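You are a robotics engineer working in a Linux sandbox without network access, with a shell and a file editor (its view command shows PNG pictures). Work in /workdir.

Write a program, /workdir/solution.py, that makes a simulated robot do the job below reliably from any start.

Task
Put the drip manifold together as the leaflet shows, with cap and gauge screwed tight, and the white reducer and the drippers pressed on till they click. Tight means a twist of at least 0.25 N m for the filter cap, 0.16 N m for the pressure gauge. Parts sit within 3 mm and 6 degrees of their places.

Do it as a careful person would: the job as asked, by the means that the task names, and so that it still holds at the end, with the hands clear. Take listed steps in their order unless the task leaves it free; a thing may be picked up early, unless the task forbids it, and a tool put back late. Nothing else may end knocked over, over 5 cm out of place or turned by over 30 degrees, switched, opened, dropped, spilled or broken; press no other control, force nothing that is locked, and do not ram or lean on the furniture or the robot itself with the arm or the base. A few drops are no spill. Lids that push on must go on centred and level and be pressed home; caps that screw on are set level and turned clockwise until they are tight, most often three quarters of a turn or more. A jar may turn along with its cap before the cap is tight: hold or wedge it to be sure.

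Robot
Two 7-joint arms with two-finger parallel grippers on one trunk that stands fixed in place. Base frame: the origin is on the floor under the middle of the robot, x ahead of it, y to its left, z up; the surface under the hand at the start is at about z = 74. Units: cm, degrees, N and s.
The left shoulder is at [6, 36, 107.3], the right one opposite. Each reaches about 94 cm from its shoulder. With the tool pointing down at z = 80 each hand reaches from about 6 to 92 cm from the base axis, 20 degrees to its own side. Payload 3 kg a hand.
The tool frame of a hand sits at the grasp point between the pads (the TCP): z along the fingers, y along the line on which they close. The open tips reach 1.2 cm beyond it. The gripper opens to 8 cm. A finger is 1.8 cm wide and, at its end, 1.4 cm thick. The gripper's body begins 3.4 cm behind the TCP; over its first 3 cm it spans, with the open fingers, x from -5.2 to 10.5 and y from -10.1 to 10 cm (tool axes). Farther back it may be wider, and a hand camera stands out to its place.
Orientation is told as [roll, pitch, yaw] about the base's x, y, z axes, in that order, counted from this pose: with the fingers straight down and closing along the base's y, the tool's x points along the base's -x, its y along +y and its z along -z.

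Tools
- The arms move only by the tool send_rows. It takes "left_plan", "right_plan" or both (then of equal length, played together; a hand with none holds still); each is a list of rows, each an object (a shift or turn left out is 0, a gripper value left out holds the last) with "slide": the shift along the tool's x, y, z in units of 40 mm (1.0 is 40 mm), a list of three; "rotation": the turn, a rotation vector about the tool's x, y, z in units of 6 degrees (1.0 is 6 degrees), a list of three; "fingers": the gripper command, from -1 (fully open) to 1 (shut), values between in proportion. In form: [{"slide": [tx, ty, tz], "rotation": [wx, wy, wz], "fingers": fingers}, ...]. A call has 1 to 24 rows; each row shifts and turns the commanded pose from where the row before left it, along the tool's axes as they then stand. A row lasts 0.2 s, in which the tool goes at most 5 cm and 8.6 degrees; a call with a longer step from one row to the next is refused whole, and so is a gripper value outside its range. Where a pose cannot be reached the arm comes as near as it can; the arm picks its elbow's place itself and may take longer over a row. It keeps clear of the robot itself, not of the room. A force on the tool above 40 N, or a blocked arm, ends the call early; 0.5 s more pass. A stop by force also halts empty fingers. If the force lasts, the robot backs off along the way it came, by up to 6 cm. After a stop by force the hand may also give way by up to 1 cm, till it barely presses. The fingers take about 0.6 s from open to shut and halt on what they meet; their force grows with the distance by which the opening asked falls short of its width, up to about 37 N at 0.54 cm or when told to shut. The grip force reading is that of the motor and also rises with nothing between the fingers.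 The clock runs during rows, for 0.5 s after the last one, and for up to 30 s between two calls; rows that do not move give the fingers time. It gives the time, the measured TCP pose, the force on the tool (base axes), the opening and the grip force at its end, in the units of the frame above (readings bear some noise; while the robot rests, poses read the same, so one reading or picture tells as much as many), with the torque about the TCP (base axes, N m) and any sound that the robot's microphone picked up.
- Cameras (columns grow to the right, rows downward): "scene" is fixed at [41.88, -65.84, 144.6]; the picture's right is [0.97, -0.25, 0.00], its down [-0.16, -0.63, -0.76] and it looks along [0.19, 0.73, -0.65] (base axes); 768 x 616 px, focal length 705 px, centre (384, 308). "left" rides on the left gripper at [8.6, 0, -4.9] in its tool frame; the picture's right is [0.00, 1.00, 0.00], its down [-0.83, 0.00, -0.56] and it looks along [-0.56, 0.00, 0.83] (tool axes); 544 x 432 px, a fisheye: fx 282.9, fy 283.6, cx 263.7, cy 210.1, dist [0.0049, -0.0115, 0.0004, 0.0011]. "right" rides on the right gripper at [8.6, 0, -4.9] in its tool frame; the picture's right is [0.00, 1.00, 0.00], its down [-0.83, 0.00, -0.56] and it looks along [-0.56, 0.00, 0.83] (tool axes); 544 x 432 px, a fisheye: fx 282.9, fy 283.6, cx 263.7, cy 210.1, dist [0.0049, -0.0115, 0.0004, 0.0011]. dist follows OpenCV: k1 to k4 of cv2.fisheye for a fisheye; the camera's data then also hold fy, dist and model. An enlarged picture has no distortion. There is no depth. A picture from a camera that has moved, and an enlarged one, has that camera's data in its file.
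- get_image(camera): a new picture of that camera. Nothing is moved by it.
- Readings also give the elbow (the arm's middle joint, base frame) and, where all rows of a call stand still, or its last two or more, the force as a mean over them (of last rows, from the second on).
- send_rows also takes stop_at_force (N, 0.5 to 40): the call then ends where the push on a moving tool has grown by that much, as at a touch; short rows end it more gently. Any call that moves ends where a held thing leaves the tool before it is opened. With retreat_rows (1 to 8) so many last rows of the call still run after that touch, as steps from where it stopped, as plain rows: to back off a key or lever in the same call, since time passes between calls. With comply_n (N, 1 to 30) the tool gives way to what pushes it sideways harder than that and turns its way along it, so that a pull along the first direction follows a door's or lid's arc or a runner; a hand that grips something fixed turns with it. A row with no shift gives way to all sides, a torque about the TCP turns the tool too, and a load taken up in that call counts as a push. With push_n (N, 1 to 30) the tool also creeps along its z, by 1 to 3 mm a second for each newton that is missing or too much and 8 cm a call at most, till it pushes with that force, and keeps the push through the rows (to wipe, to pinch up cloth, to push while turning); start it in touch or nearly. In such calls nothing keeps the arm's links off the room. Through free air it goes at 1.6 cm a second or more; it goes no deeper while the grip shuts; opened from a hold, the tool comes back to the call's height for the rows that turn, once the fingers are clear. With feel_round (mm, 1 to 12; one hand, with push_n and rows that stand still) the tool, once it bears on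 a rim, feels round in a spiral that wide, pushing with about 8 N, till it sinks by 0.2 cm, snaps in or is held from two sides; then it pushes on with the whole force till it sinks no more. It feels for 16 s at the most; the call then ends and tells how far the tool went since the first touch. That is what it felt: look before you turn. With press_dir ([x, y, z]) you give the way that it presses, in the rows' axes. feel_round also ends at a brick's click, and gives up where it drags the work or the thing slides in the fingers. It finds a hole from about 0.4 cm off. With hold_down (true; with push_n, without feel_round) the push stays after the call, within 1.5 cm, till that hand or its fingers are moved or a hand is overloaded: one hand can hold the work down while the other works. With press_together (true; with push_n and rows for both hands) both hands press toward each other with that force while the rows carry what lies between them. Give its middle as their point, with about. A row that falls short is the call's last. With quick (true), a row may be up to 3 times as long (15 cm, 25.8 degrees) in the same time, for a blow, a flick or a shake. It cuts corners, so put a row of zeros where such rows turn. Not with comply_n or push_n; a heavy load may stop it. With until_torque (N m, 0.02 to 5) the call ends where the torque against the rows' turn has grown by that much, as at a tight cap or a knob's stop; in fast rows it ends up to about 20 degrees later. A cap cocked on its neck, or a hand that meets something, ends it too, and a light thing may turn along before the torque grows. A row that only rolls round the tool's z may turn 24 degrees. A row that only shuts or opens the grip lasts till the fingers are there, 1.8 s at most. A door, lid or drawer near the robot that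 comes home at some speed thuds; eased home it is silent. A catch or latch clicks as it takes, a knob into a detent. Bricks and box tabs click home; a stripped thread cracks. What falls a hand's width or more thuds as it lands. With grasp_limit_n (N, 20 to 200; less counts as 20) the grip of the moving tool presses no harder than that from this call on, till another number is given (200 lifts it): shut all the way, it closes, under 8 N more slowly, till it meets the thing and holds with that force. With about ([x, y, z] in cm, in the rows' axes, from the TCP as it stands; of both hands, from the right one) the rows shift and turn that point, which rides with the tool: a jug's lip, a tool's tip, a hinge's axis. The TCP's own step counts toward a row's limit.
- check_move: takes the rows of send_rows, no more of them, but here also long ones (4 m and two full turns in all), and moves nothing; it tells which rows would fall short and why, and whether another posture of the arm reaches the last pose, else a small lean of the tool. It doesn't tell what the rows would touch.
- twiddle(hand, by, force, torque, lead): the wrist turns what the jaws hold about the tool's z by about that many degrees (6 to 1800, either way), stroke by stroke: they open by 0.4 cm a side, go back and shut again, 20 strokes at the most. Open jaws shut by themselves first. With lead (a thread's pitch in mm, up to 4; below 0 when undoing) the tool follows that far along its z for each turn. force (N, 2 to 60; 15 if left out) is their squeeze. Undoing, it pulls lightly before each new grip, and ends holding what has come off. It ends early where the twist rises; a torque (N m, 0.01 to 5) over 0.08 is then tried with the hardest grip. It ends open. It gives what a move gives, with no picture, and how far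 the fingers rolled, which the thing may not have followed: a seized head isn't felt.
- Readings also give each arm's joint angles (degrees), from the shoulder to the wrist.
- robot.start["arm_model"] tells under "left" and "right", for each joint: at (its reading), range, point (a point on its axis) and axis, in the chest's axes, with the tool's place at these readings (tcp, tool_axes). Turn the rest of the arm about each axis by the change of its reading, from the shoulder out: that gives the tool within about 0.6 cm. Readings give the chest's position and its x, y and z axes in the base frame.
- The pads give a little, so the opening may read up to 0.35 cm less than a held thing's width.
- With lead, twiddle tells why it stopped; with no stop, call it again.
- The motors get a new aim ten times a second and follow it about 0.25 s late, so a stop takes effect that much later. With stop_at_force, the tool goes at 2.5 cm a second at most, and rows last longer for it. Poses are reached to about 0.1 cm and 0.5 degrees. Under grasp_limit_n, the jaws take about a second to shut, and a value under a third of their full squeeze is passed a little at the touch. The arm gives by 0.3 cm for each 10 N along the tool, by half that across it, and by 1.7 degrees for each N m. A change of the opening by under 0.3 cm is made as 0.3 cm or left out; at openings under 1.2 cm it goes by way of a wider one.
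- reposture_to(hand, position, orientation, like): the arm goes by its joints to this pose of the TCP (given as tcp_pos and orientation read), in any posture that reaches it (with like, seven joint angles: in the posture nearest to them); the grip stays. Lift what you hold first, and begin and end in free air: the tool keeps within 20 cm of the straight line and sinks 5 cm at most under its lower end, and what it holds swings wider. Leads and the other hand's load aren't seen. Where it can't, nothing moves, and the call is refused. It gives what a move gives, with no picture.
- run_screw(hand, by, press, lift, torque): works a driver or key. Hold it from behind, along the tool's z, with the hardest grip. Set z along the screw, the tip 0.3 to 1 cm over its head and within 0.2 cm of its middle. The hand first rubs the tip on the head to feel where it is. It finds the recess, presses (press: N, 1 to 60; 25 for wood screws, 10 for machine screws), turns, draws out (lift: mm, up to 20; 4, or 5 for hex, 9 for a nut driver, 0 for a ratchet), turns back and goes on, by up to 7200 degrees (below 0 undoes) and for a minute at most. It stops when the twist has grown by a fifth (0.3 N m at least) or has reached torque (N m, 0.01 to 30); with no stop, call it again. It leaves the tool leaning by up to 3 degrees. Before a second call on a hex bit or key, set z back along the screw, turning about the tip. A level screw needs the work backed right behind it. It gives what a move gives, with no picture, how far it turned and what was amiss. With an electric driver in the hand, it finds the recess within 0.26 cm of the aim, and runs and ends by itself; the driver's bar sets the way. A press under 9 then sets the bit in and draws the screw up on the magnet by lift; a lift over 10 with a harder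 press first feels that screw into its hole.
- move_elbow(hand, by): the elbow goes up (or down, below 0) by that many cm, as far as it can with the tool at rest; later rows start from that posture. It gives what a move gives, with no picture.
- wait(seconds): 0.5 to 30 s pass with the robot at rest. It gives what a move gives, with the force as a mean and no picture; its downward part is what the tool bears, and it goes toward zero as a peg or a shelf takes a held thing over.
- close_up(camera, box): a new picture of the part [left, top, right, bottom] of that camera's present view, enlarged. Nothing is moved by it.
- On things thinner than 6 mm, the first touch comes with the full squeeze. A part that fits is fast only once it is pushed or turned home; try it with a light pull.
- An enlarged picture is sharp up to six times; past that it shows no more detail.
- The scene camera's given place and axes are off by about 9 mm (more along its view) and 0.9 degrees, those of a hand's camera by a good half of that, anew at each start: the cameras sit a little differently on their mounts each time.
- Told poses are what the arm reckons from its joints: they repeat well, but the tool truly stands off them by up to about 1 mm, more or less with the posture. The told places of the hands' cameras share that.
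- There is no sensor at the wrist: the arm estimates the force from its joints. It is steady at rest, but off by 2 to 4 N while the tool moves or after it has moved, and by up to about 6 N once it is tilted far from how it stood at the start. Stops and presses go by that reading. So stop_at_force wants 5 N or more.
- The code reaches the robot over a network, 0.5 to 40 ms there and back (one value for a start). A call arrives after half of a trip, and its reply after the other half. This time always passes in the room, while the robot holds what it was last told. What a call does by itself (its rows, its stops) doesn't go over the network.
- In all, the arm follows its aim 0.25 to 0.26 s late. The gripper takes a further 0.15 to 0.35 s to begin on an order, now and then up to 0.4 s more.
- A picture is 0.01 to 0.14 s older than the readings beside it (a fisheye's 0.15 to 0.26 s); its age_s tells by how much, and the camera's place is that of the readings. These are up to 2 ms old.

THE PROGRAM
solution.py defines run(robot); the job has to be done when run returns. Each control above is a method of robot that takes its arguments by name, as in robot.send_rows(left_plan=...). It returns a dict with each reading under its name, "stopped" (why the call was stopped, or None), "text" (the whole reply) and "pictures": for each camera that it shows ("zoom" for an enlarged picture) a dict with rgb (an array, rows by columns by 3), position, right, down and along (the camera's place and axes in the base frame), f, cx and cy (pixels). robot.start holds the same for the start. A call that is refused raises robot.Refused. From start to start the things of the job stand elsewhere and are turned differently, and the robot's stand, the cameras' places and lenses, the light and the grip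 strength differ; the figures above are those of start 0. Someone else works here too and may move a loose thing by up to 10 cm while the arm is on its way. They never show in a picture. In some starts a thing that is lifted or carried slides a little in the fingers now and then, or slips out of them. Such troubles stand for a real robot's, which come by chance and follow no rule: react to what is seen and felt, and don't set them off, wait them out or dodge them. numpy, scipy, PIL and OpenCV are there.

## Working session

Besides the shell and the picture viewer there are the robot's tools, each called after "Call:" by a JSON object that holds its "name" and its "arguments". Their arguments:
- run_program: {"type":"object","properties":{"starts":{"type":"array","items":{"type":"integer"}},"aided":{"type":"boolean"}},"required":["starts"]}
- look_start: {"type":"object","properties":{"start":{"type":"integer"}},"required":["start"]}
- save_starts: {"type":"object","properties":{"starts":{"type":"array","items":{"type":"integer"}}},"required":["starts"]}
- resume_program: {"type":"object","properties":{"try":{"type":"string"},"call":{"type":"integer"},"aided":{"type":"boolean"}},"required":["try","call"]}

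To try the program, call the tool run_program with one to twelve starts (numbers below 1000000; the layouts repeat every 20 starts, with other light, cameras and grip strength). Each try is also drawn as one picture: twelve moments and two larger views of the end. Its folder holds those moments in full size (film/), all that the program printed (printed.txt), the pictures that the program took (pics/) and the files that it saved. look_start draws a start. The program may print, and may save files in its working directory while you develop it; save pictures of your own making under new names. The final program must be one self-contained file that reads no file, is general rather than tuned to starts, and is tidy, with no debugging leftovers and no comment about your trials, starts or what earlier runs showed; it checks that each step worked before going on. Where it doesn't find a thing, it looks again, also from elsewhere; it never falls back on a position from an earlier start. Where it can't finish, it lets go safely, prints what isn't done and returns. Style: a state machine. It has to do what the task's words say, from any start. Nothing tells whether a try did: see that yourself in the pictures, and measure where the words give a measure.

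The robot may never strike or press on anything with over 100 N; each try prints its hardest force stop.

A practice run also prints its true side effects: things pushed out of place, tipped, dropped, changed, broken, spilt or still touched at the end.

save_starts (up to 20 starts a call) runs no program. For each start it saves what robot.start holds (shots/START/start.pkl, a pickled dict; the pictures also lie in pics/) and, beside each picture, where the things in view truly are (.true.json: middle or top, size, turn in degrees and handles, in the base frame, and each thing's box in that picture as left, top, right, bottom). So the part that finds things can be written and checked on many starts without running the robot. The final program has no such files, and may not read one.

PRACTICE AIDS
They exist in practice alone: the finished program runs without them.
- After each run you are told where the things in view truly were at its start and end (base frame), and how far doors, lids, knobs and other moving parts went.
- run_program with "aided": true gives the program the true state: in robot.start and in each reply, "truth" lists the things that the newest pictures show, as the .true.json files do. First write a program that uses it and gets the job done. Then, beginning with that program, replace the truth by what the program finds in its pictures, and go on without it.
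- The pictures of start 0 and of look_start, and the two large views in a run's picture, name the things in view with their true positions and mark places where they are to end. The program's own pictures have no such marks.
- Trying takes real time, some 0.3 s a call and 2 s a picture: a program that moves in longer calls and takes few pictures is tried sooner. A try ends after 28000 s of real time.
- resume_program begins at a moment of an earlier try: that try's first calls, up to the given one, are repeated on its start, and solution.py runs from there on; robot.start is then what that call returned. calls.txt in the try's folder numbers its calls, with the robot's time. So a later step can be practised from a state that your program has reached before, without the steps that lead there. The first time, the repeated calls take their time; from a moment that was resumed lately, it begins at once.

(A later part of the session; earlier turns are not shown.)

View /workdir/v/a.png

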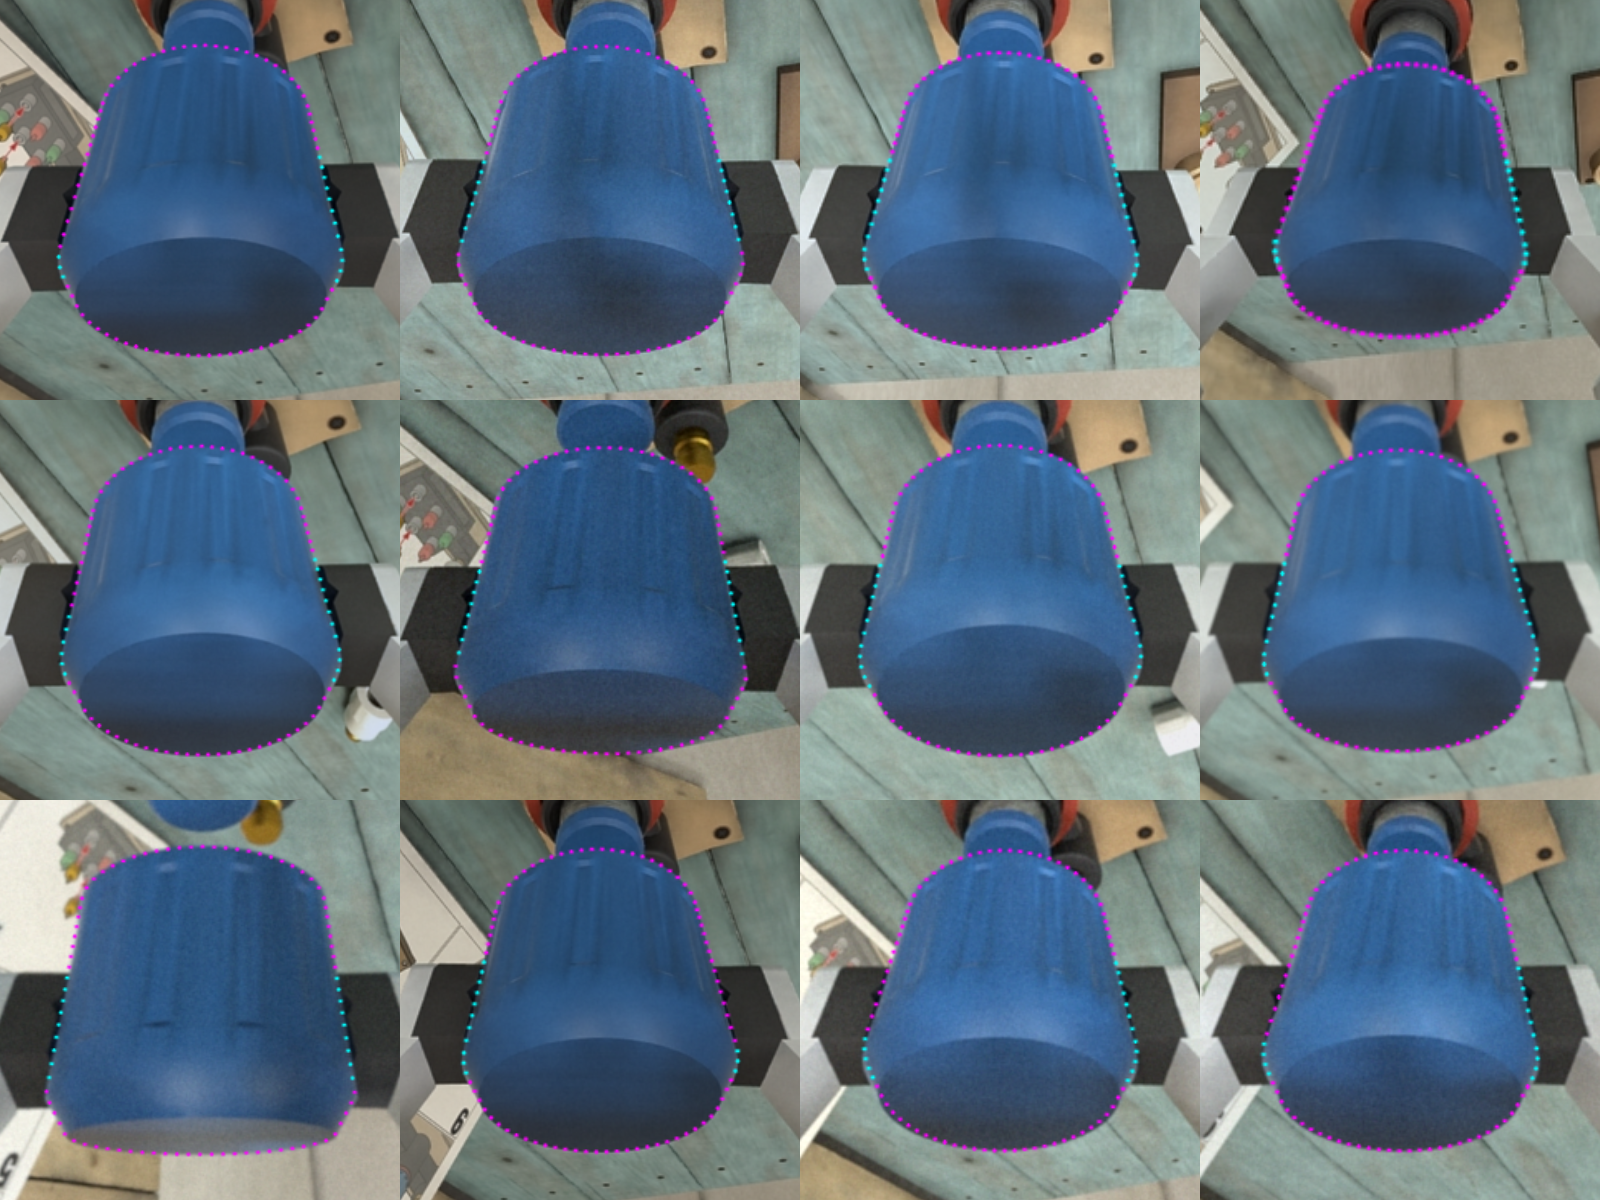

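```bash
cd /workdir && wc -l src/*.py && cat src/70_job.py
```

```text
   168 src/10_geom.py
   193 src/20_view.py
   280 src/30_rig.py
    89 src/40_manifold.py
   340 src/50_things.py
   349 src/60_plan.py
   612 src/70_job.py
  2031 total
# ---------------------------------------------------------------- the job

SURVEY_POSES = [((56, 17, 108), 0, 12), ((52, 42, 106), 0, 18), ((73, 40, 106), -25, 0)]
NOOKS = [(8, -3), (7, 12), (6, 25), (3, -22), (-1, -9), (-9, 6), (18, -24), (14, 38), (-14, -34), (-16, 44)]
SETBACKS_PER_STEP = 12
THREAD = 1080.0


class Progress:
    """How the present step has gone so far."""

    def __init__(self):
        self.setbacks, self.moves, self.retries = 0.0, 0, 0
        self.errand, self.turned, self.felt, self.sighting = None, 0.0, False, None


class Job:
    """The state machine: each state is the method of its name, and gives the next state."""

    def __init__(self, robot):
        self.rig, self.bench = Rig(robot), Bench(step.kind for step in STEPS)
        self.steps, self.progress = list(STEPS), Progress()
        self.views, self.judged = [], []
        self.seats, self.grasp, self.hand, self.seat = [], None, None, None
        self.troubles = (Trouble, robot.Refused)
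        for hand in self.rig.hands:
            hand.gain = colour_gain(View(robot.start["pictures"][hand.name], hand))
            self.views.append(self.rig.view(hand, robot.start["pictures"][hand.name]))

    @property
    def step(self):
        return self.steps[0]

    def run(self):
        state = State.SURVEY
        while state is not State.DONE:
            try:
                log('==', state.name, self.step.kind.name if self.steps else '')  #DEV
                state = getattr(self, state.name.lower())()
            except self.troubles as trouble:
                print("trouble in %s: %s" % (state.name, trouble))
                self.progress.setbacks += 1
                state = State.RECOVER
            if self.progress.setbacks > SETBACKS_PER_STEP and state is not State.DONE:
                state = State.FINISH

    # ---- getting about

    def obstacles(self, hand):
        return self.bench.solids() + hand.other.solids(1.0)

    def travel(self, hand, goal, width=None):
        """Go round what is in the way; the fingers go to the width meanwhile, if there is room for that."""
        solids, wider = self.obstacles(hand), max(hand.width, width or 0)
        roomy = width and min(hand_room(pose, wider, solids) for pose in (hand.order, goal)) > 1
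        if width and not roomy and width < hand.width:
            self.rig.grip(hand, width)
        goals = plan_route(hand, goal, wider if roomy else hand.width, solids)
        if not goals:
            hand.mishaps.append(goal)
            raise Trouble("the %s hand has no free way" % hand.name)
        self.rig.move(hand, *goals, width=width if roomy else None)
        if width and abs(hand.width - width) > 0.35:
            self.rig.grip(hand, width)

    def park(self, hand):
        if gap_between(hand.pose, hand.park)[0] > 1:
            self.travel(hand, hand.park, None if hand.load else 8.0)
        self.rig.untwist(hand)

    def take_over(self, hand):
        """This hand works next; the other one keeps out of its way."""
        self.hand, self.bench.manifold = hand, hand.manifold or self.bench.manifold
        self.park(hand.other)

    # ---- finding things

    def survey(self):
        """Look at the whole table with both hands."""
        for hand in self.rig.hands if self.bench.manifold else ():
            self.park(hand)
        shift = (-3.0, 2.0, 1.5) * np.array(self.progress.setbacks % 3)
        for place, yaw, tilt in SURVEY_POSES:
            self.move_both(place + shift, yaw, tilt)
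            self.views += [self.rig.look(hand) for hand in self.rig.hands]
        self.move_both(self.rig.left.park.p)
        return State.MAP if all(hand.manifold for hand in self.rig.hands) else State.CALIBRATE

    def move_both(self, place, yaw=0.0, tilt=0.0):
        """High over the table, bring the left hand to this pose and the right one to its mirror image."""
        goals = {hand: Frame(np.multiply(place, (1, hand.side, 1)), aim(yaw * hand.side, tilt)) for hand in self.rig.hands}
        stopped = self.rig.send({hand: hand.through([goal]) + [goal] * 3 for hand, goal in goals.items()}, width=8.0)
        if stopped:
            raise Trouble(stopped)

    def calibrate(self):
        """Find the manifold; its sockets then tell each hand where its camera sits and where the manifold is."""
        likeness, manifold = max((match_sockets(view, (70, -5), (20, 34), range(-16, 17, 4), 0.2)
                                  for view in self.views), key=lambda found: found[0])
        log('manifold %.2f' % likeness, manifold.p)  #DEV
        if likeness < 0.45:
            raise Trouble("the manifold is not in sight")
        self.bench.manifold = manifold
        self.bench.find_slabs(self.views)
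        for hand in self.rig.hands:
            self.take_over(hand)
            marks, target = [], manifold(SOCKET_TOP * EZ)
            for swerve, tilt in ((-60, 5), (0, 18), (60, 5)):
                poses = (facing(target, hand.bearing(target) + swerve * (1 - k / 40), tilt - k, 24 + k / 2)
                         for k in range(int(self.progress.setbacks), 40))
                for pose in poses:
                    if hand.reaches(pose, 1.5) and pose.p[2] > TABLE + 17 and hand_room(pose, 8.0, self.obstacles(hand)) > 2.5:
                        self.travel(hand, pose)
                        marks += socket_marks(self.rig.zoom(hand, manifold(corners((-5, -7, 5), (5, 7, 6)))), manifold)
                        self.views += [self.rig.look(hand)] if swerve else []
                        break
            if len(marks) < 10:
                raise Trouble("the sockets don't show clearly")
            mount, manifold, _ = solve_mount(marks, [], manifold)
            pads = pad_marks([view for view in self.views if view.hand is hand], mount)
            mount, manifold, misfit = solve_mount(marks, pads, manifold)
            log('calibrated', len(marks), len(pads), manifold.p, mount.p, round(misfit, 3))  #DEV
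            if misfit > 0.03:
                raise Trouble("the views of the sockets don't agree")
            hand.mount, hand.manifold = mount, manifold
        self.bench.find_slabs(self.views)
        return State.MAP

    def map(self):
        self.bench.find_loose(self.views)
        self.bench.loose = [part for part in self.bench.loose if part.support]
        self.views = []
        return State.CHOOSE

    def search(self):
        """Look closely into the nooks in which the survey may miss a part."""
        kind = self.step.kind
        self.bench.fallen.add(kind)
        for x, y in NOOKS:
            spot = self.bench.manifold((x, y, 1))
            hand = max(self.rig.hands, key=lambda hand: hand.slack(Frame(spot, aim())))
            self.take_over(hand)
            points = spot + corners((-2, -4, 0), (2, 4, 0.5))
            for pose in itertools.islice(plan_viewpoints(hand, spot, points, self.obstacles(hand)), 1):
                self.travel(hand, pose, 8.0)
                self.bench.find_loose([self.rig.look(hand)], (spot[:2], (18, 18)))
            if self.bench.of_kind(kind):
                return State.CHOOSE
        self.progress.setbacks += 3
        raise Trouble("no %s is to be found" % kind.name)

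    def choose(self):
        """Settle which part is taken next, by which hand and how."""
        if not self.steps:
            return State.FINISH
        if not self.bench.of_kind(self.step.kind):
            return State.SEARCH
        self.seats = plan_seats(self.rig.hands, self.step, self.bench.solids())
        parts = self.bench.of_kind(self.step.kind) if self.seats else []
        early = next(filter(None, map(self.early_grasp, self.bench.loose)), None)
        self.grasp = early or self.plan(self.rig.hands, parts) or self.make_room(parts)
        log('chosen', self.grasp)  #DEV
        return State.LOOK

    def plan(self, hands, parts, former=None):
        seats = self.seats if all(part.kind is self.step.kind for part in parts) else []
        return plan_grasp(hands, parts, seats, self.bench, 8 + 4 * self.progress.moves, former)

    def early_grasp(self, part):
        """A grasp by which to move the part now, if the parts that may be fitted before it would shut it in."""
        steps = self.steps[:max(i for i, step in enumerate(self.steps) if step.kind is part.kind)]
        added = [solid for step in steps for solid in step.kind.solids(Frame(self.bench.manifold(step.place)))]
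        judged = any(np.linalg.norm(part.frame.p - spot) < 1.0 for spot in self.judged)
        if judged or part.kind is SEAL or room(part.frame.p, added, 14) > 13:
            return None
        self.judged.append(part.frame.p)
        later = plan_move(self.rig.hands, part, self.bench.fixed() + added)
        if later and later.cost < 7:
            return None
        now = plan_move(self.rig.hands, part, self.bench.solids(part), later if later and later.cost > 12 else None)
        return now if now and (not later or later.cost > min(12, now.cost + 2)) else None

    def make_room(self, parts):
        """A grasp on a neighbour that keeps the hands from the parts, or from their place."""
        spots = [part.frame.p for part in parts] or [self.bench.manifold(self.step.place)]
        gaps = {part: min(np.linalg.norm(part.frame.p - spot) for spot in spots)
                for part in self.bench.loose if part not in parts and not on_post(part)}
        for part in sorted(gaps, key=gaps.get):
            grasp = gaps[part] < 12 and plan_move(self.rig.hands, part, self.bench.solids(part))
            if grasp:
                return grasp
        self.progress.setbacks += 3
        raise Trouble("no hand can get at the %s" % self.step.kind.name)

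    def look(self):
        """See the chosen part and what lies round it from close by, and plan the grasp anew."""
        hand, known = self.grasp.hand, self.grasp.part
        kind, views, found = known.kind, [], []
        self.take_over(hand)
        poses = plan_viewpoints(hand, known.frame.p, known.frame(kind.skin[::7]),
                                self.bench.solids(known) + hand.other.solids(1.0), tool_yaw(self.grasp.pose))
        for pose in itertools.islice(poses, 3):
            self.travel(hand, pose, 8.0)
            views.append(self.rig.look(hand))
            self.bench.find_loose(views, (known.frame.p[:2], (14, 14)))
            found = [part for part in self.bench.of_kind(kind) if part.support]
            if found:
                break
        if not found:
            self.lose(kind, "is no longer where it was")
        part = min(found, key=lambda part: np.linalg.norm(part.frame.p - known.frame.p))
        self.bench.refit_rack(views[-1])
        self.sharpen(hand, part)
        if np.linalg.norm(part.frame.p - known.frame.p) > 1.0:
            self.progress.setbacks += 0.25
            return State.CHOOSE
        self.grasp = self.plan([hand], [part], self.grasp)
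        log('planned', self.grasp)  #DEV
        if not self.grasp:
            raise Trouble("the %s hand can't get at the %s" % (hand.name, kind.name))
        return State.PICK

    def sharpen(self, hand, part):
        """Correct the part's frame from an enlarged picture; False if the part should show but doesn't."""
        view = self.rig.zoom(hand, part.kind.box(part.frame, 0.9), self.bench.solids(part))
        if view.shows(part.frame(part.kind.skin)).mean() < 0.45:
            log('hidden')  #DEV
            return True
        support, frame = locate_resting(part.kind, part.frame, [view], 0.2, (0.3, 0.2, 0.12, 0.08, 0.05), 0.5)
        log('sharpen %.2f' % support, frame.p - part.frame.p, 'turn %.1f' % angle_between(frame.axis, part.frame.axis), frame.p, frame.axis)  #DEV
        if support < 0.4 or np.linalg.norm(frame.p - part.frame.p) > 0.6:
            return False
        part.frame = frame
        return True

    # ---- handling a part

    def pick(self):
        """Take the part, and make sure by the opening that the fingers hold it as planned."""
        rig, grasp = self.rig, self.grasp
        hand, part, before = grasp.hand, grasp.part, grasp.part.frame
        self.travel(hand, grasp.pose.moved(HOVER * EZ), grasp.width)
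        if not self.sharpen(hand, part):
            self.progress.setbacks += 0.5
            return State.LOOK
        turned = turn(EZ, heading(part.frame.axis) - heading(before.axis) if abs(before.axis[2]) < 0.9 else 0)
        pose = Frame((*part.frame.p[:2], before.p[2]) + turned @ (grasp.pose.p - before.p), turned @ grasp.pose.R)
        if on_post(part):
            pose.p[2] = TABLE + SEAL.rests[0].height + SEAL.grips.handle
        rig.move(hand, pose.moved((HOVER - 0.6) * EZ))
        if rig.feel(hand, pose, force=7, step=0.5) > 0.3:
            hand.mishaps.append(pose)
            raise Trouble("the fingers met something on the way to the %s" % part.kind.name)
        if grasp.then is State.SET_DOWN and part.kind is not SEAL and hand.width > 2:
            rig.narrow(hand)
        rig.shut(hand)
        held = (hand.pose if part.kind is SEAL else straddle(part, hand.pose)[0]).inverse() @ part.frame
        if on_post(part):
            narrowest, widest, held.p[2] = 1.6, 3.0, 1.05
            self.strip_seal(hand, pose)
        elif part.kind is SEAL:
            narrowest, widest, held.p[1] = 0.3, 1.0, math.copysign(SEAL_WALL, held.p[1])
        elif grasp.then is State.SET_DOWN:
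            narrowest, widest = 0.3, grasp.span + 0.4
        else:
            thick = part.kind.thickness(part.kind.grips.handle) if grasp.then is State.HAND_OVER else grasp.span
            narrowest, widest = max(0.3, thick - 0.45), thick + 0.3
        if not narrowest < hand.width < widest:
            hand.mishaps.append(pose)
            rig.release(hand, grasp.width)
            self.bench.astray = True
            raise Trouble("the fingers missed the %s" % part.kind.name)
        hand.load, hand.held, self.seat, self.progress.errand = part, held, grasp.seat, grasp.then
        self.bench.loose.remove(part)
        rig.move(hand, pose.moved(HOVER * EZ), step=1.2)
        return grasp.then

    def strip_seal(self, hand, pose):
        """Draw the pinched seal slowly up till the fingertips are just over the boss of its post; there it folds."""
        for over in (0.08, 0.12, 0.3):
            goal = Frame((*pose.p[:2], TABLE + BOSS_TOP + FINGERTIP + over), pose.R)
            self.rig.send({hand: hand.through([goal], 0.15) + [goal] * 4}, free=False)
            self.rig.wait(0.7)
            log('strip', hand)  #DEV
            if hand.width < 3.0:
                break

    def set_down(self):
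        """Put the load where there is room for a better grasp."""
        hand = self.hand
        part, picker = hand.load, None
        if part.kind is self.step.kind and self.seats:
            fitter = min(self.seats, key=lambda seat: seat.cost).hand
< truncated lines 303-326 >
... and takes it along its axis; if it has turned, the hands meet anew."""
        rig, giver, taker = self.rig, self.hand, self.hand.other
        part, kind, width = giver.load, giver.load.kind, open_width(giver.load.kind) + 0.6
        seats = [seat for seat in self.seats if seat.hand is taker and -seat.tilt - tilt_of(giver.held) > NARROWEST_V - 4]
        if not seats:
            return State.SET_DOWN
        self.seat = min(seats, key=lambda seat: seat.cost)
        meeting, axes = plan_meeting(giver, self.seat.tilt, self.bench.solids())
        self.travel(giver, meeting)

        def taking(back):
            frame = giver.pose @ giver.held
            along = swing(axes @ usual_hold(kind, self.seat.tilt).axis, frame.axis) @ axes
            return Frame(frame((0, 0, kind.grips.hold)), along).slid((0, 0, -back))

        self.travel(taker, taking(6 + kind.ends[1]), width)
        rig.move(taker, taking(2.5 + kind.ends[1]), step=2.5)
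        rig.check_load(giver)
        expected, seen = giver.held, self.see_load(giver, taker)
        if not seen:
            raise Trouble("the %s doesn't show to the other hand" % kind.name)
        giver.held = seen
        gap = hand_room(taking(0), width, giver.solids())
        log('gap between hands %.2f' % gap)  #DEV
        if angle_between(seen.axis, expected.axis) > 7 or gap < -0.2:
            self.progress.setbacks += 0.5
            rig.move(taker, taker.pose.slid((0, 0, -6)), step=2.5)
            self.park(taker)
            return State.HAND_OVER if angle_between(seen.axis, expected.axis) > 7 else State.SET_DOWN
        rig.move(taker, taking(2.4), step=1.5)
        if rig.feel(taker, taking(0), force=7, step=0.5) > 0.35:
            raise Trouble("the hands met before the %s was between the fingers" % kind.name)
        frame = giver.pose @ giver.held
        rig.shut(taker)
        if not holds_for_fitting(taker, kind):
            rig.grip(taker, width)
            rig.check_load(giver)
            raise Trouble("the other hand missed the %s" % kind.name)
        taker.load, taker.held, giver.load = part, taker.pose.inverse() @ frame, None
        taker.held.p[1], self.progress.errand = 0, State.BRING
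        rig.grip(giver, giver.width + 2.2)
        rig.move(giver, giver.pose.slid((0, 0, -8)), step=2)
        self.take_over(taker)
        return State.BRING

    def bring(self):
        """Set the part on its place, till it bears; the camera tells least well how far off it is, so try about that."""
        rig, hand, step = self.rig, self.hand, self.step
        for farther in (0.0, 0.25, -0.25):
            seat = self.seat = plan_seat(hand, step, hand.held, self.bench.solids()) or self.seat
            self.travel(hand, seat_pose(hand, step, hand.held, seat.yaws[0], step.entry + APPROACH))
            seen = self.see_load(hand, hand) or hand.held
            slid = np.linalg.norm(seen.p - hand.held.p) > 0.2 or angle_between(seen.axis, hand.held.axis) > 3
            hand.held = seen if slid else blend(hand.held, seen, 0.5)
            held, rig.sounds, self.progress.turned = hand.held.moved(farther * EX), "", 0.0
            rig.move(hand, *(seat_pose(hand, step, held, seat.yaws[0], step.entry + over) for over in (1, 0)), step=1)
            lowest = step.touch - (0.0 if step.then is State.LAY else 0.4)
            rig.feel(hand, seat_pose(hand, step, held, seat.yaws[0], lowest), step=0.35)
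            height = self.height(hand)
            log('bears at %.2f' % height)  #DEV
            if height < step.touch + 0.35:
                hand.held = held
                return step.then
            rig.move(hand, hand.pose.moved((step.entry + APPROACH - height) * EZ), step=1)
        raise Trouble("the %s doesn't go onto its place" % step.kind.name)

    def height(self, hand):
        """How high the held part is above its place."""
        return (hand.pose(hand.held.p) - hand.manifold(self.step.place))[2]

    # ---- fastening a part

    def let_go(self):
        self.rig.release(self.hand, open_width(self.step.kind))
        return State.CHECK

    def lay(self):
        """Let the seal fall round the filter and the neck."""
        self.hand.load = None
        self.rig.grip(self.hand, open_width(SEAL))
        self.rig.wait(0.6)
        return State.CHECK

    def level(self):
        """Take a seal that hangs askew lightly across, lift it off the neck, and let it down level."""
        rig, hand = self.rig, self.hand
        self.progress.setbacks += 2
        poses = plan_levelling(hand, self.step, self.progress.sighting, self.bench.solids())
        if not poses:
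            raise Trouble("the hand can't get at the seal")
        hanging, home = poses
        self.travel(hand, hanging.moved(HOVER * EZ), 6.2)
        rig.feel(hand, hanging)
        rig.grip(hand, 4.7)
        rig.move(hand, home.moved(2.3 * EZ), step=0.3)
        rig.feel(hand, home.moved(0.9 * EZ), step=0.25)
        rig.release(hand, 6.2)
        return State.CHECK

    def screw(self):
        """Turn the part clockwise, stroke by stroke, till it resists with well over the twist asked.

        The grip is so light that it slips before the thread can strip.
        """
        hand, step, progress = self.hand, self.step, self.progress
        resists = tight = False
        while not tight and progress.turned < 2 * THREAD:
            if hand.yaw(hand.pose) < self.seat.yaws[-1] + 25:
                self.grip_anew(0)
            before, due = hand.yaw(hand.pose), THREAD - progress.turned
            if resists:
                resists, twist = False, self.twist()
                tight = twist > 1.25 * step.torque
                if tight:
                    print("the %s resists with %.2f N m" % (step.kind.name, twist))
            else:
                stopped = self.roll(max(self.seat.yaws[-1], before - max(due + 10, 30)), self.height(hand) - 0.25,
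                                    due - 100, free=False, until_torque=0.15 + 1.5 * step.torque)
                resists = bool(stopped) or before - hand.yaw(hand.pose) > due
                log('stroke %.0f total %.0f' % (before - hand.yaw(hand.pose), progress.turned + before - hand.yaw(hand.pose)), hand, (stopped or '')[:70])  #DEV
            progress.turned += max(10, before - hand.yaw(hand.pose))
        self.rig.release(hand, open_width(step.kind))
        return State.CHECK if tight and progress.turned > 270 else State.UNSCREW

    def twist(self):
        """The twist with which the part resists: the mean of a few tries, each against the eased hand's reading."""
        hand, twists = self.hand, []
        for _ in range(4):
            self.roll(hand.yaw(hand.pose) - 5.5, self.height(hand), free=False)
            straining = hand.moment[2]
            self.rig.send({hand: [hand.pose] * 3}, free=False)
            twists.append(straining - hand.moment[2])
        log('twists', np.array(twists), np.mean(twists).round(2), hand)  #DEV
        return np.mean(twists)

    def roll(self, goal, height, quick=math.inf, **options):
        """Turn the hand about the axis of the part's place to this yaw; so many degrees of it may go quickly."""
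        hand = self.hand
        yaws = [hand.yaw(hand.pose)]
        straight = np.allclose([*hand.held.p[:2], *hand.held.axis[:2]], 0)
        while abs(goal - yaws[-1]) > 0.1:
            left, done = abs(goal - yaws[-1]), abs(yaws[-1] - yaws[0])
            sweep = min(left, 20 if straight and 5 < done < quick and left > 24 else 7.5)
            yaws.append(yaws[-1] + math.copysign(sweep, goal - yaws[-1]))
        poses = [seat_pose(hand, self.step, hand.held, yaw, height) for yaw in yaws + yaws[-1:] * 2]
        return self.rig.send({hand: hand.path(hand.order, poses[0]) + poses[1:]}, **options)

    def grip_anew(self, end):
        """Let go of the part on its thread, and take it again at this end of the hand's sweep."""
        hand, step = self.hand, self.step
        self.rig.release(hand, open_width(step.kind))
        hand.held = usual_hold(step.kind, min(HOLD_TILTS, key=lambda tilt: abs(tilt - self.seat.tilt)))
        self.seat = plan_seat(hand, step, hand.held, self.bench.solids()) or self.seat
        self.roll(self.seat.yaws[end], step.touch * np.clip(1 - self.progress.turned / THREAD, 0, 1))
        self.rig.shut(hand)
        if not holds_for_fitting(hand, step.kind):
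            self.rig.release(hand, open_width(step.kind))
            self.lose(step.kind, "is not on its thread")

    def unscrew(self):
        """Take off a part that has jammed or doesn't bite, so that it can be set on afresh."""
        hand, step, progress = self.hand, self.step, self.progress
        progress.setbacks += 3
        progress.turned = min(progress.turned, THREAD)
        while progress.turned > -45:
            self.grip_anew(-1)
            self.rig.shut(hand, 200)
            self.roll(self.seat.yaws[0], self.height(hand) + 0.1, free=False)
            progress.turned -= self.seat.yaws[0] - self.seat.yaws[-1]
        if self.rig.feel(hand, hand.pose.moved(step.entry * EZ), force=8) > 0.3:
            progress.turned = THREAD / 2
            self.rig.release(hand, open_width(step.kind))
            return State.UNSCREW
        hand.load = Part(step.kind, hand.pose @ hand.held)
        self.rig.shut(hand)
        return State.BRING

    def press(self):
        """Push the part down, a little harder each time, till it clicks; with no click, a light pull has to tell."""
        rig, hand = self.rig, self.hand
        rig.shut(hand, 200)
        start, idle, then = hand.order, hand.force[2], State.CHECK
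        for depth in np.arange(0.7, 2.3, 0.25):
            stopped = rig.send({hand: hand.through([start.moved(-depth * EZ)], 0.5)}, free=False)
            log('press %.1f height %.2f' % (depth, self.height(hand)), hand, stopped or '')  #DEV
            if "snap" in rig.sounds or stopped or hand.force[2] - idle > 30:
                break
        if "snap" not in rig.sounds:
            rig.send({hand: [hand.pose]}, free=False)
            if rig.feel(hand, hand.pose.moved(0.6 * EZ), step=0.15) < 0.35:
                print("the %s did not click" % self.step.kind.name)
                self.progress.setbacks += 2
                rig.feel(hand, start, step=0.2)
                then = State.REGRIP
        rig.release(hand, open_width(self.step.kind))
        return then

    def check(self):
        """See that the part sits in its place."""
        rig, hand, step = self.rig, self.hand, self.step
        home, solids = Frame(hand.manifold(step.place)), self.bench.solids()
        rig.move(hand, hand.pose.moved(max(4.0, step.kind.ends[1] + 2) * EZ), step=1.8)
        others = plan_viewpoints(hand, home.p, home(step.kind.skin[::7]), self.obstacles(hand))
        views = []
        for pose in itertools.chain([None], itertools.islice(others, 1)):
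            if pose:
                self.travel(hand, pose, 8.0)
            views.append(rig.zoom(hand, step.kind.box(home, 2.5 if step.kind is SEAL else 1.2), solids))
            support, frame = find_on_seat(step.kind, home, views)
            shift, lean = np.linalg.norm(frame.p - home.p), angle_between(frame.axis, EZ)
            log('check %.2f' % support, frame.p - home.p, 'lean %.1f' % lean)  #DEV
            if self.progress.felt or support > 0.55 and shift < (0.4 if step.then is State.LET_GO else 0.3) and lean < 6:
                self.bench.fitted.append(Part(step.kind, home))
                self.steps.pop(0)
                self.progress = Progress()
                return State.CHOOSE
        if step.kind is not SEAL:
            return State.REGRIP
        if support < 0.5:
            self.lose(SEAL, "is not round the neck")
        self.progress.sighting = frame
        return State.LEVEL

    def regrip(self):
        """Take hold afresh of a part that isn't surely fast on its place, and fasten it once more."""
        rig, hand, step = self.rig, self.hand, self.step
        hold = usual_hold(step.kind, self.seat.tilt)
        pose = seat_pose(hand, step, hold, self.seat.yaws[0], 0.0)
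        self.travel(hand, pose.moved((step.kind.ends[1] + 2.5) * EZ), open_width(step.kind))
        rig.feel(hand, pose)
        rig.shut(hand)
        if not holds_for_fitting(hand, step.kind):
            rig.release(hand, open_width(step.kind))
            self.lose(step.kind, "is not on its place")
        hand.load, hand.held, self.progress.felt = Part(step.kind, pose @ hold), hold, True
        return step.then

    # ---- when things go wrong, and the end

    def lose(self, kind, how):
        self.bench.fallen.add(kind)
        self.bench.astray = True
        raise Trouble("the %s %s" % (kind.name, how))

    def withdraw(self):
        """Find out what the hands still hold, and bring them clear, the empty one first."""
        for hand in self.rig.hands:
            hand.order = hand.pose
            if hand.load:
                self.rig.shut(hand)
            if hand.load and hand.width < EMPTY:
                self.bench.fallen.add(hand.load.kind)
                self.bench.astray, hand.load = True, None
        for hand in sorted(self.rig.hands, key=lambda hand: hand.load is not None):
            if self.bench.manifold and gap_between(hand.pose, hand.park)[0] > 1:
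                near = np.linalg.norm(hand.pose.p - hand.other.pose.p) < 15
                self.rig.send({hand: hand.through([hand.pose.moved(-6 * hand.pose.axis if near else HOVER * EZ)], 1.5)})
                self.park(hand)

    def recover(self):
        """Begin the errand anew if a hand still has its part; look afresh if something has fallen or strayed."""
        self.withdraw()
        self.progress.felt = False
        for hand in self.rig.hands:
            if hand.load:
                self.take_over(hand)
                errand, self.progress.retries = self.progress.errand, self.progress.retries + 1
                return errand if self.progress.retries % 3 else State.SET_DOWN
        if self.bench.astray or not all(hand.manifold for hand in self.rig.hands):
            self.bench.astray = False
            return State.SURVEY
        return State.CHOOSE

    def put_away(self):
        for hand in self.rig.hands:
            if hand.load:
                self.take_over(hand)
                self.set_down()

    def finish(self):
        """Leave the hands empty and clear, and tell what isn't done."""
        for action in (self.withdraw, self.put_away, self.put_away, self.withdraw):
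            try:
                action()
            except self.troubles as trouble:
                print("trouble in FINISH:", trouble)
        if self.steps:
            print("Not fitted:", ", ".join(step.kind.name for step in self.steps))
        else:
            print("The manifold is put together.")
            self.move_both((50, 19, 107), 0, 15)
        return State.DONE


def run(robot):
    Job(robot).run()
```

```bash
cd /workdir && sed -n 298,330p src/70_job.py; echo ------; cat src/10_geom.py
```

```text
            raise Trouble("there is no room to set the %s down" % part.kind.name)
        self.travel(hand, pose.moved(1.5 * EZ))
        self.rig.feel(hand, pose.moved(-0.03 * EZ), step=0.35)
        part.frame = hand.pose @ hand.held
        self.rig.release(hand, width)
        self.bench.loose.append(part)
        self.progress.moves += part.kind is self.step.kind
        self.progress.setbacks += 0.5
        self.rig.move(hand, hand.pose.moved((HOVER + 1) * EZ), step=1.5)
        return State.CHOOSE

    def see_load(self, holder, viewer):
        """How the part lies in the holder's fingers by now, or None if it doesn't show."""
        view = self.rig.zoom(viewer, holder.load.kind.box(holder.pose @ holder.held, 1.2))
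        support, held = find_in_hand(holder, view.screened(viewer.fingers()))
        log('in hand' if holder is viewer else 'by taker', '%.2f' % support, held.p - holder.held.p, 'turn %.1f' % angle_between(held.axis, holder.held.axis), held.p, held.axis)  #DEV
        return held if support > 0.4 else None

    def hand_over(self):
        """The other hand looks at the part and takes it along its axis; if it has turned, the hands meet anew."""
        rig, giver, taker = self.rig, self.hand, self.hand.other
        part, kind, width = giver.load, giver.load.kind, open_width(giver.load.kind) + 0.6
        seats = [seat for seat in self.seats if seat.hand is taker and -seat.tilt - tilt_of(giver.held) > NARROWEST_V - 4]
        if not seats:
            return State.SET_DOWN
        self.seat = min(seats, key=lambda seat: seat.cost)
        meeting, axes = plan_meeting(giver, self.seat.tilt, self.bench.solids())
        self.travel(giver, meeting)

        def taking(back):
            frame = giver.pose @ giver.held
            along = swing(axes @ usual_hold(kind, self.seat.tilt).axis, frame.axis) @ axes
            return Frame(frame((0, 0, kind.grips.hold)), along).slid((0, 0, -back))
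------
"""Puts the drip manifold together as its leaflet shows.

Each part is found by fitting its outline to the hand cameras' pictures. A part that stands is carried
straight to its place; one that lies is picked up crosswise and passed to the other hand, which takes it
along its axis. Job, at the end of the file, is the state machine. Units: cm, degrees, N.
"""
import copy
import enum
import functools
import itertools
import math
from collections import Counter, namedtuple

import cv2
import numpy as np
from scipy.optimize import differential_evolution, least_squares
from scipy.spatial.transform import Rotation

# ---------------------------------------------------------------- frames and solids

EX, EY, EZ = np.eye(3)
FINGERS_DOWN = np.diag([-1.0, 1.0, -1.0])


def unit(v):
    return np.asarray(v, float) / np.linalg.norm(v)


def spin(vector):
    """The rotation for a rotation vector in degrees."""
    return cv2.Rodrigues(np.radians(np.asarray(vector, float)))[0]


def turn(axis, degrees):
    return spin(unit(axis) * degrees)


def heading(v):
    return math.degrees(math.atan2(v[1], v[0]))


def wrap(degrees):
    return (degrees + 180) % 360 - 180


def angle_between(a, b):
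    return math.degrees(math.atan2(np.linalg.norm(np.cross(a, b)), np.dot(a, b)))


def swing(a, b):
    """The shortest rotation that takes direction a to direction b."""
    axis = np.cross(a, b)
    if np.linalg.norm(axis) < 1e-9:
        return np.eye(3) if np.dot(a, b) > 0 else turn(np.cross(a, [0.3, 0.5, 0.8]), 180)
    return turn(axis, angle_between(a, b))


def aim(yaw=0.0, tilt=0.0, lean=0.0):
    """Tool axes, counted from fingers down; a positive tilt raises the hand's camera."""
    return turn(EZ, yaw) @ FINGERS_DOWN @ turn(EY, tilt) @ turn(EX, lean)


class Frame:
    """A place p and axes R (as columns)."""

    def __init__(self, p=(0, 0, 0), R=None):
        self.p = np.array(p, float)
        self.R = np.eye(3) if R is None else np.array(R, float)

    def __call__(self, points):
        return np.asarray(points, float) @ self.R.T + self.p

    def __matmul__(self, other):
        return Frame(self(other.p), self.R @ other.R)

    def local(self, points):
        return (np.asarray(points, float) - self.p) @ self.R

    def inverse(self):
        return Frame(-self.p @ self.R, self.R.T)

    def moved(self, shift):
        return Frame(self.p + shift, self.R)

    def slid(self, shift):
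        return Frame(self(shift), self.R)

    @property
    def axis(self):
        return self.R[:, 2]


def tool_yaw(pose):
    """The yaw of a tool, with its lean taken out."""
    return heading(-(swing(pose.axis, -EZ) @ pose.R)[:, 0])


def flat_frame(x, y, z, yaw):
    return Frame((x, y, z), turn(EZ, yaw))


def ring_points(radius, z, at=(0, 0), count=48):
    a = np.arange(count) * 2 * math.pi / count
    return np.c_[at[0] + radius * np.cos(a), at[1] + radius * np.sin(a), np.full(count, float(z))]


def lathe(profile, at=(0, 0)):
    """Points of a convex round solid, from (radius, z) pairs."""
    return np.vstack([ring_points(r, z, at) for r, z in profile])


def corners(low, high):
    return np.array([[x, y, z] for x in (low[0], high[0]) for y in (low[1], high[1])
                     for z in (low[2], high[2])], float)


class Box:
    def __init__(self, frame, low, high):
        low, high = np.array(low, float), np.array(high, float)
        self.frame, self.half = frame.slid((low + high) / 2), abs(high - low) / 2
        extent = abs(self.frame.R) @ self.half
        self.low, self.high = (self.frame.p - extent).tolist(), (self.frame.p + extent).tolist()

    def distance(self, points):
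        d = abs(self.frame.local(points)) - self.half
        return np.linalg.norm(np.maximum(d, 0), axis=-1) + np.minimum(d.max(-1), 0)

    def hides(self, eye, points):
        """Which of the points lie behind the box as seen from the eye."""
        start = self.frame.local(eye)
        way = self.frame.local(points) - start
        way[abs(way) < 1e-9] = 1e-9
        a, b = (-self.half - start) / way, (self.half - start) / way
        enter, leave = np.minimum(a, b).max(-1), np.maximum(a, b).min(-1)
        return (enter < leave) & (enter > 0) & (enter < 1)


class Cylinder(Box):
    def __init__(self, frame, radius, bottom, top):
        super().__init__(frame, (-radius, -radius, bottom), (radius, radius, top))

    def distance(self, points):
        q = self.frame.local(points)
        r, z = np.hypot(q[..., 0], q[..., 1]) - self.half[0], abs(q[..., 2]) - self.half[2]
        return np.hypot(np.maximum(r, 0), np.maximum(z, 0)) + np.minimum(np.maximum(r, z), 0)


def room(points, solids, ample=3.0):
    """How far the points stay from the solids, if that is less than ample."""
    points = np.atleast_2d(points)
    low, high = points.min(0).tolist(), points.max(0).tolist()
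    bounds = [max(max(a - d, c - b) for a, b, c, d in zip(low, high, solid.low, solid.high)) for solid in solids]
    for i in np.argsort(bounds):
        if bounds[i] > max(ample, 0):
            break
        near = points[points[:, 2] < solids[i].high[2] + max(ample, 0)]
        ample = min(ample, float(solids[i].distance(near).min(initial=ample)))
    return ample


def in_sight(eye, points, solids):
    """Which of the points no solid hides from the eye."""
    seen = np.ones(len(points), bool)
    for solid in solids:
        seen &= ~solid.hides(eye, points)
    return seen
```

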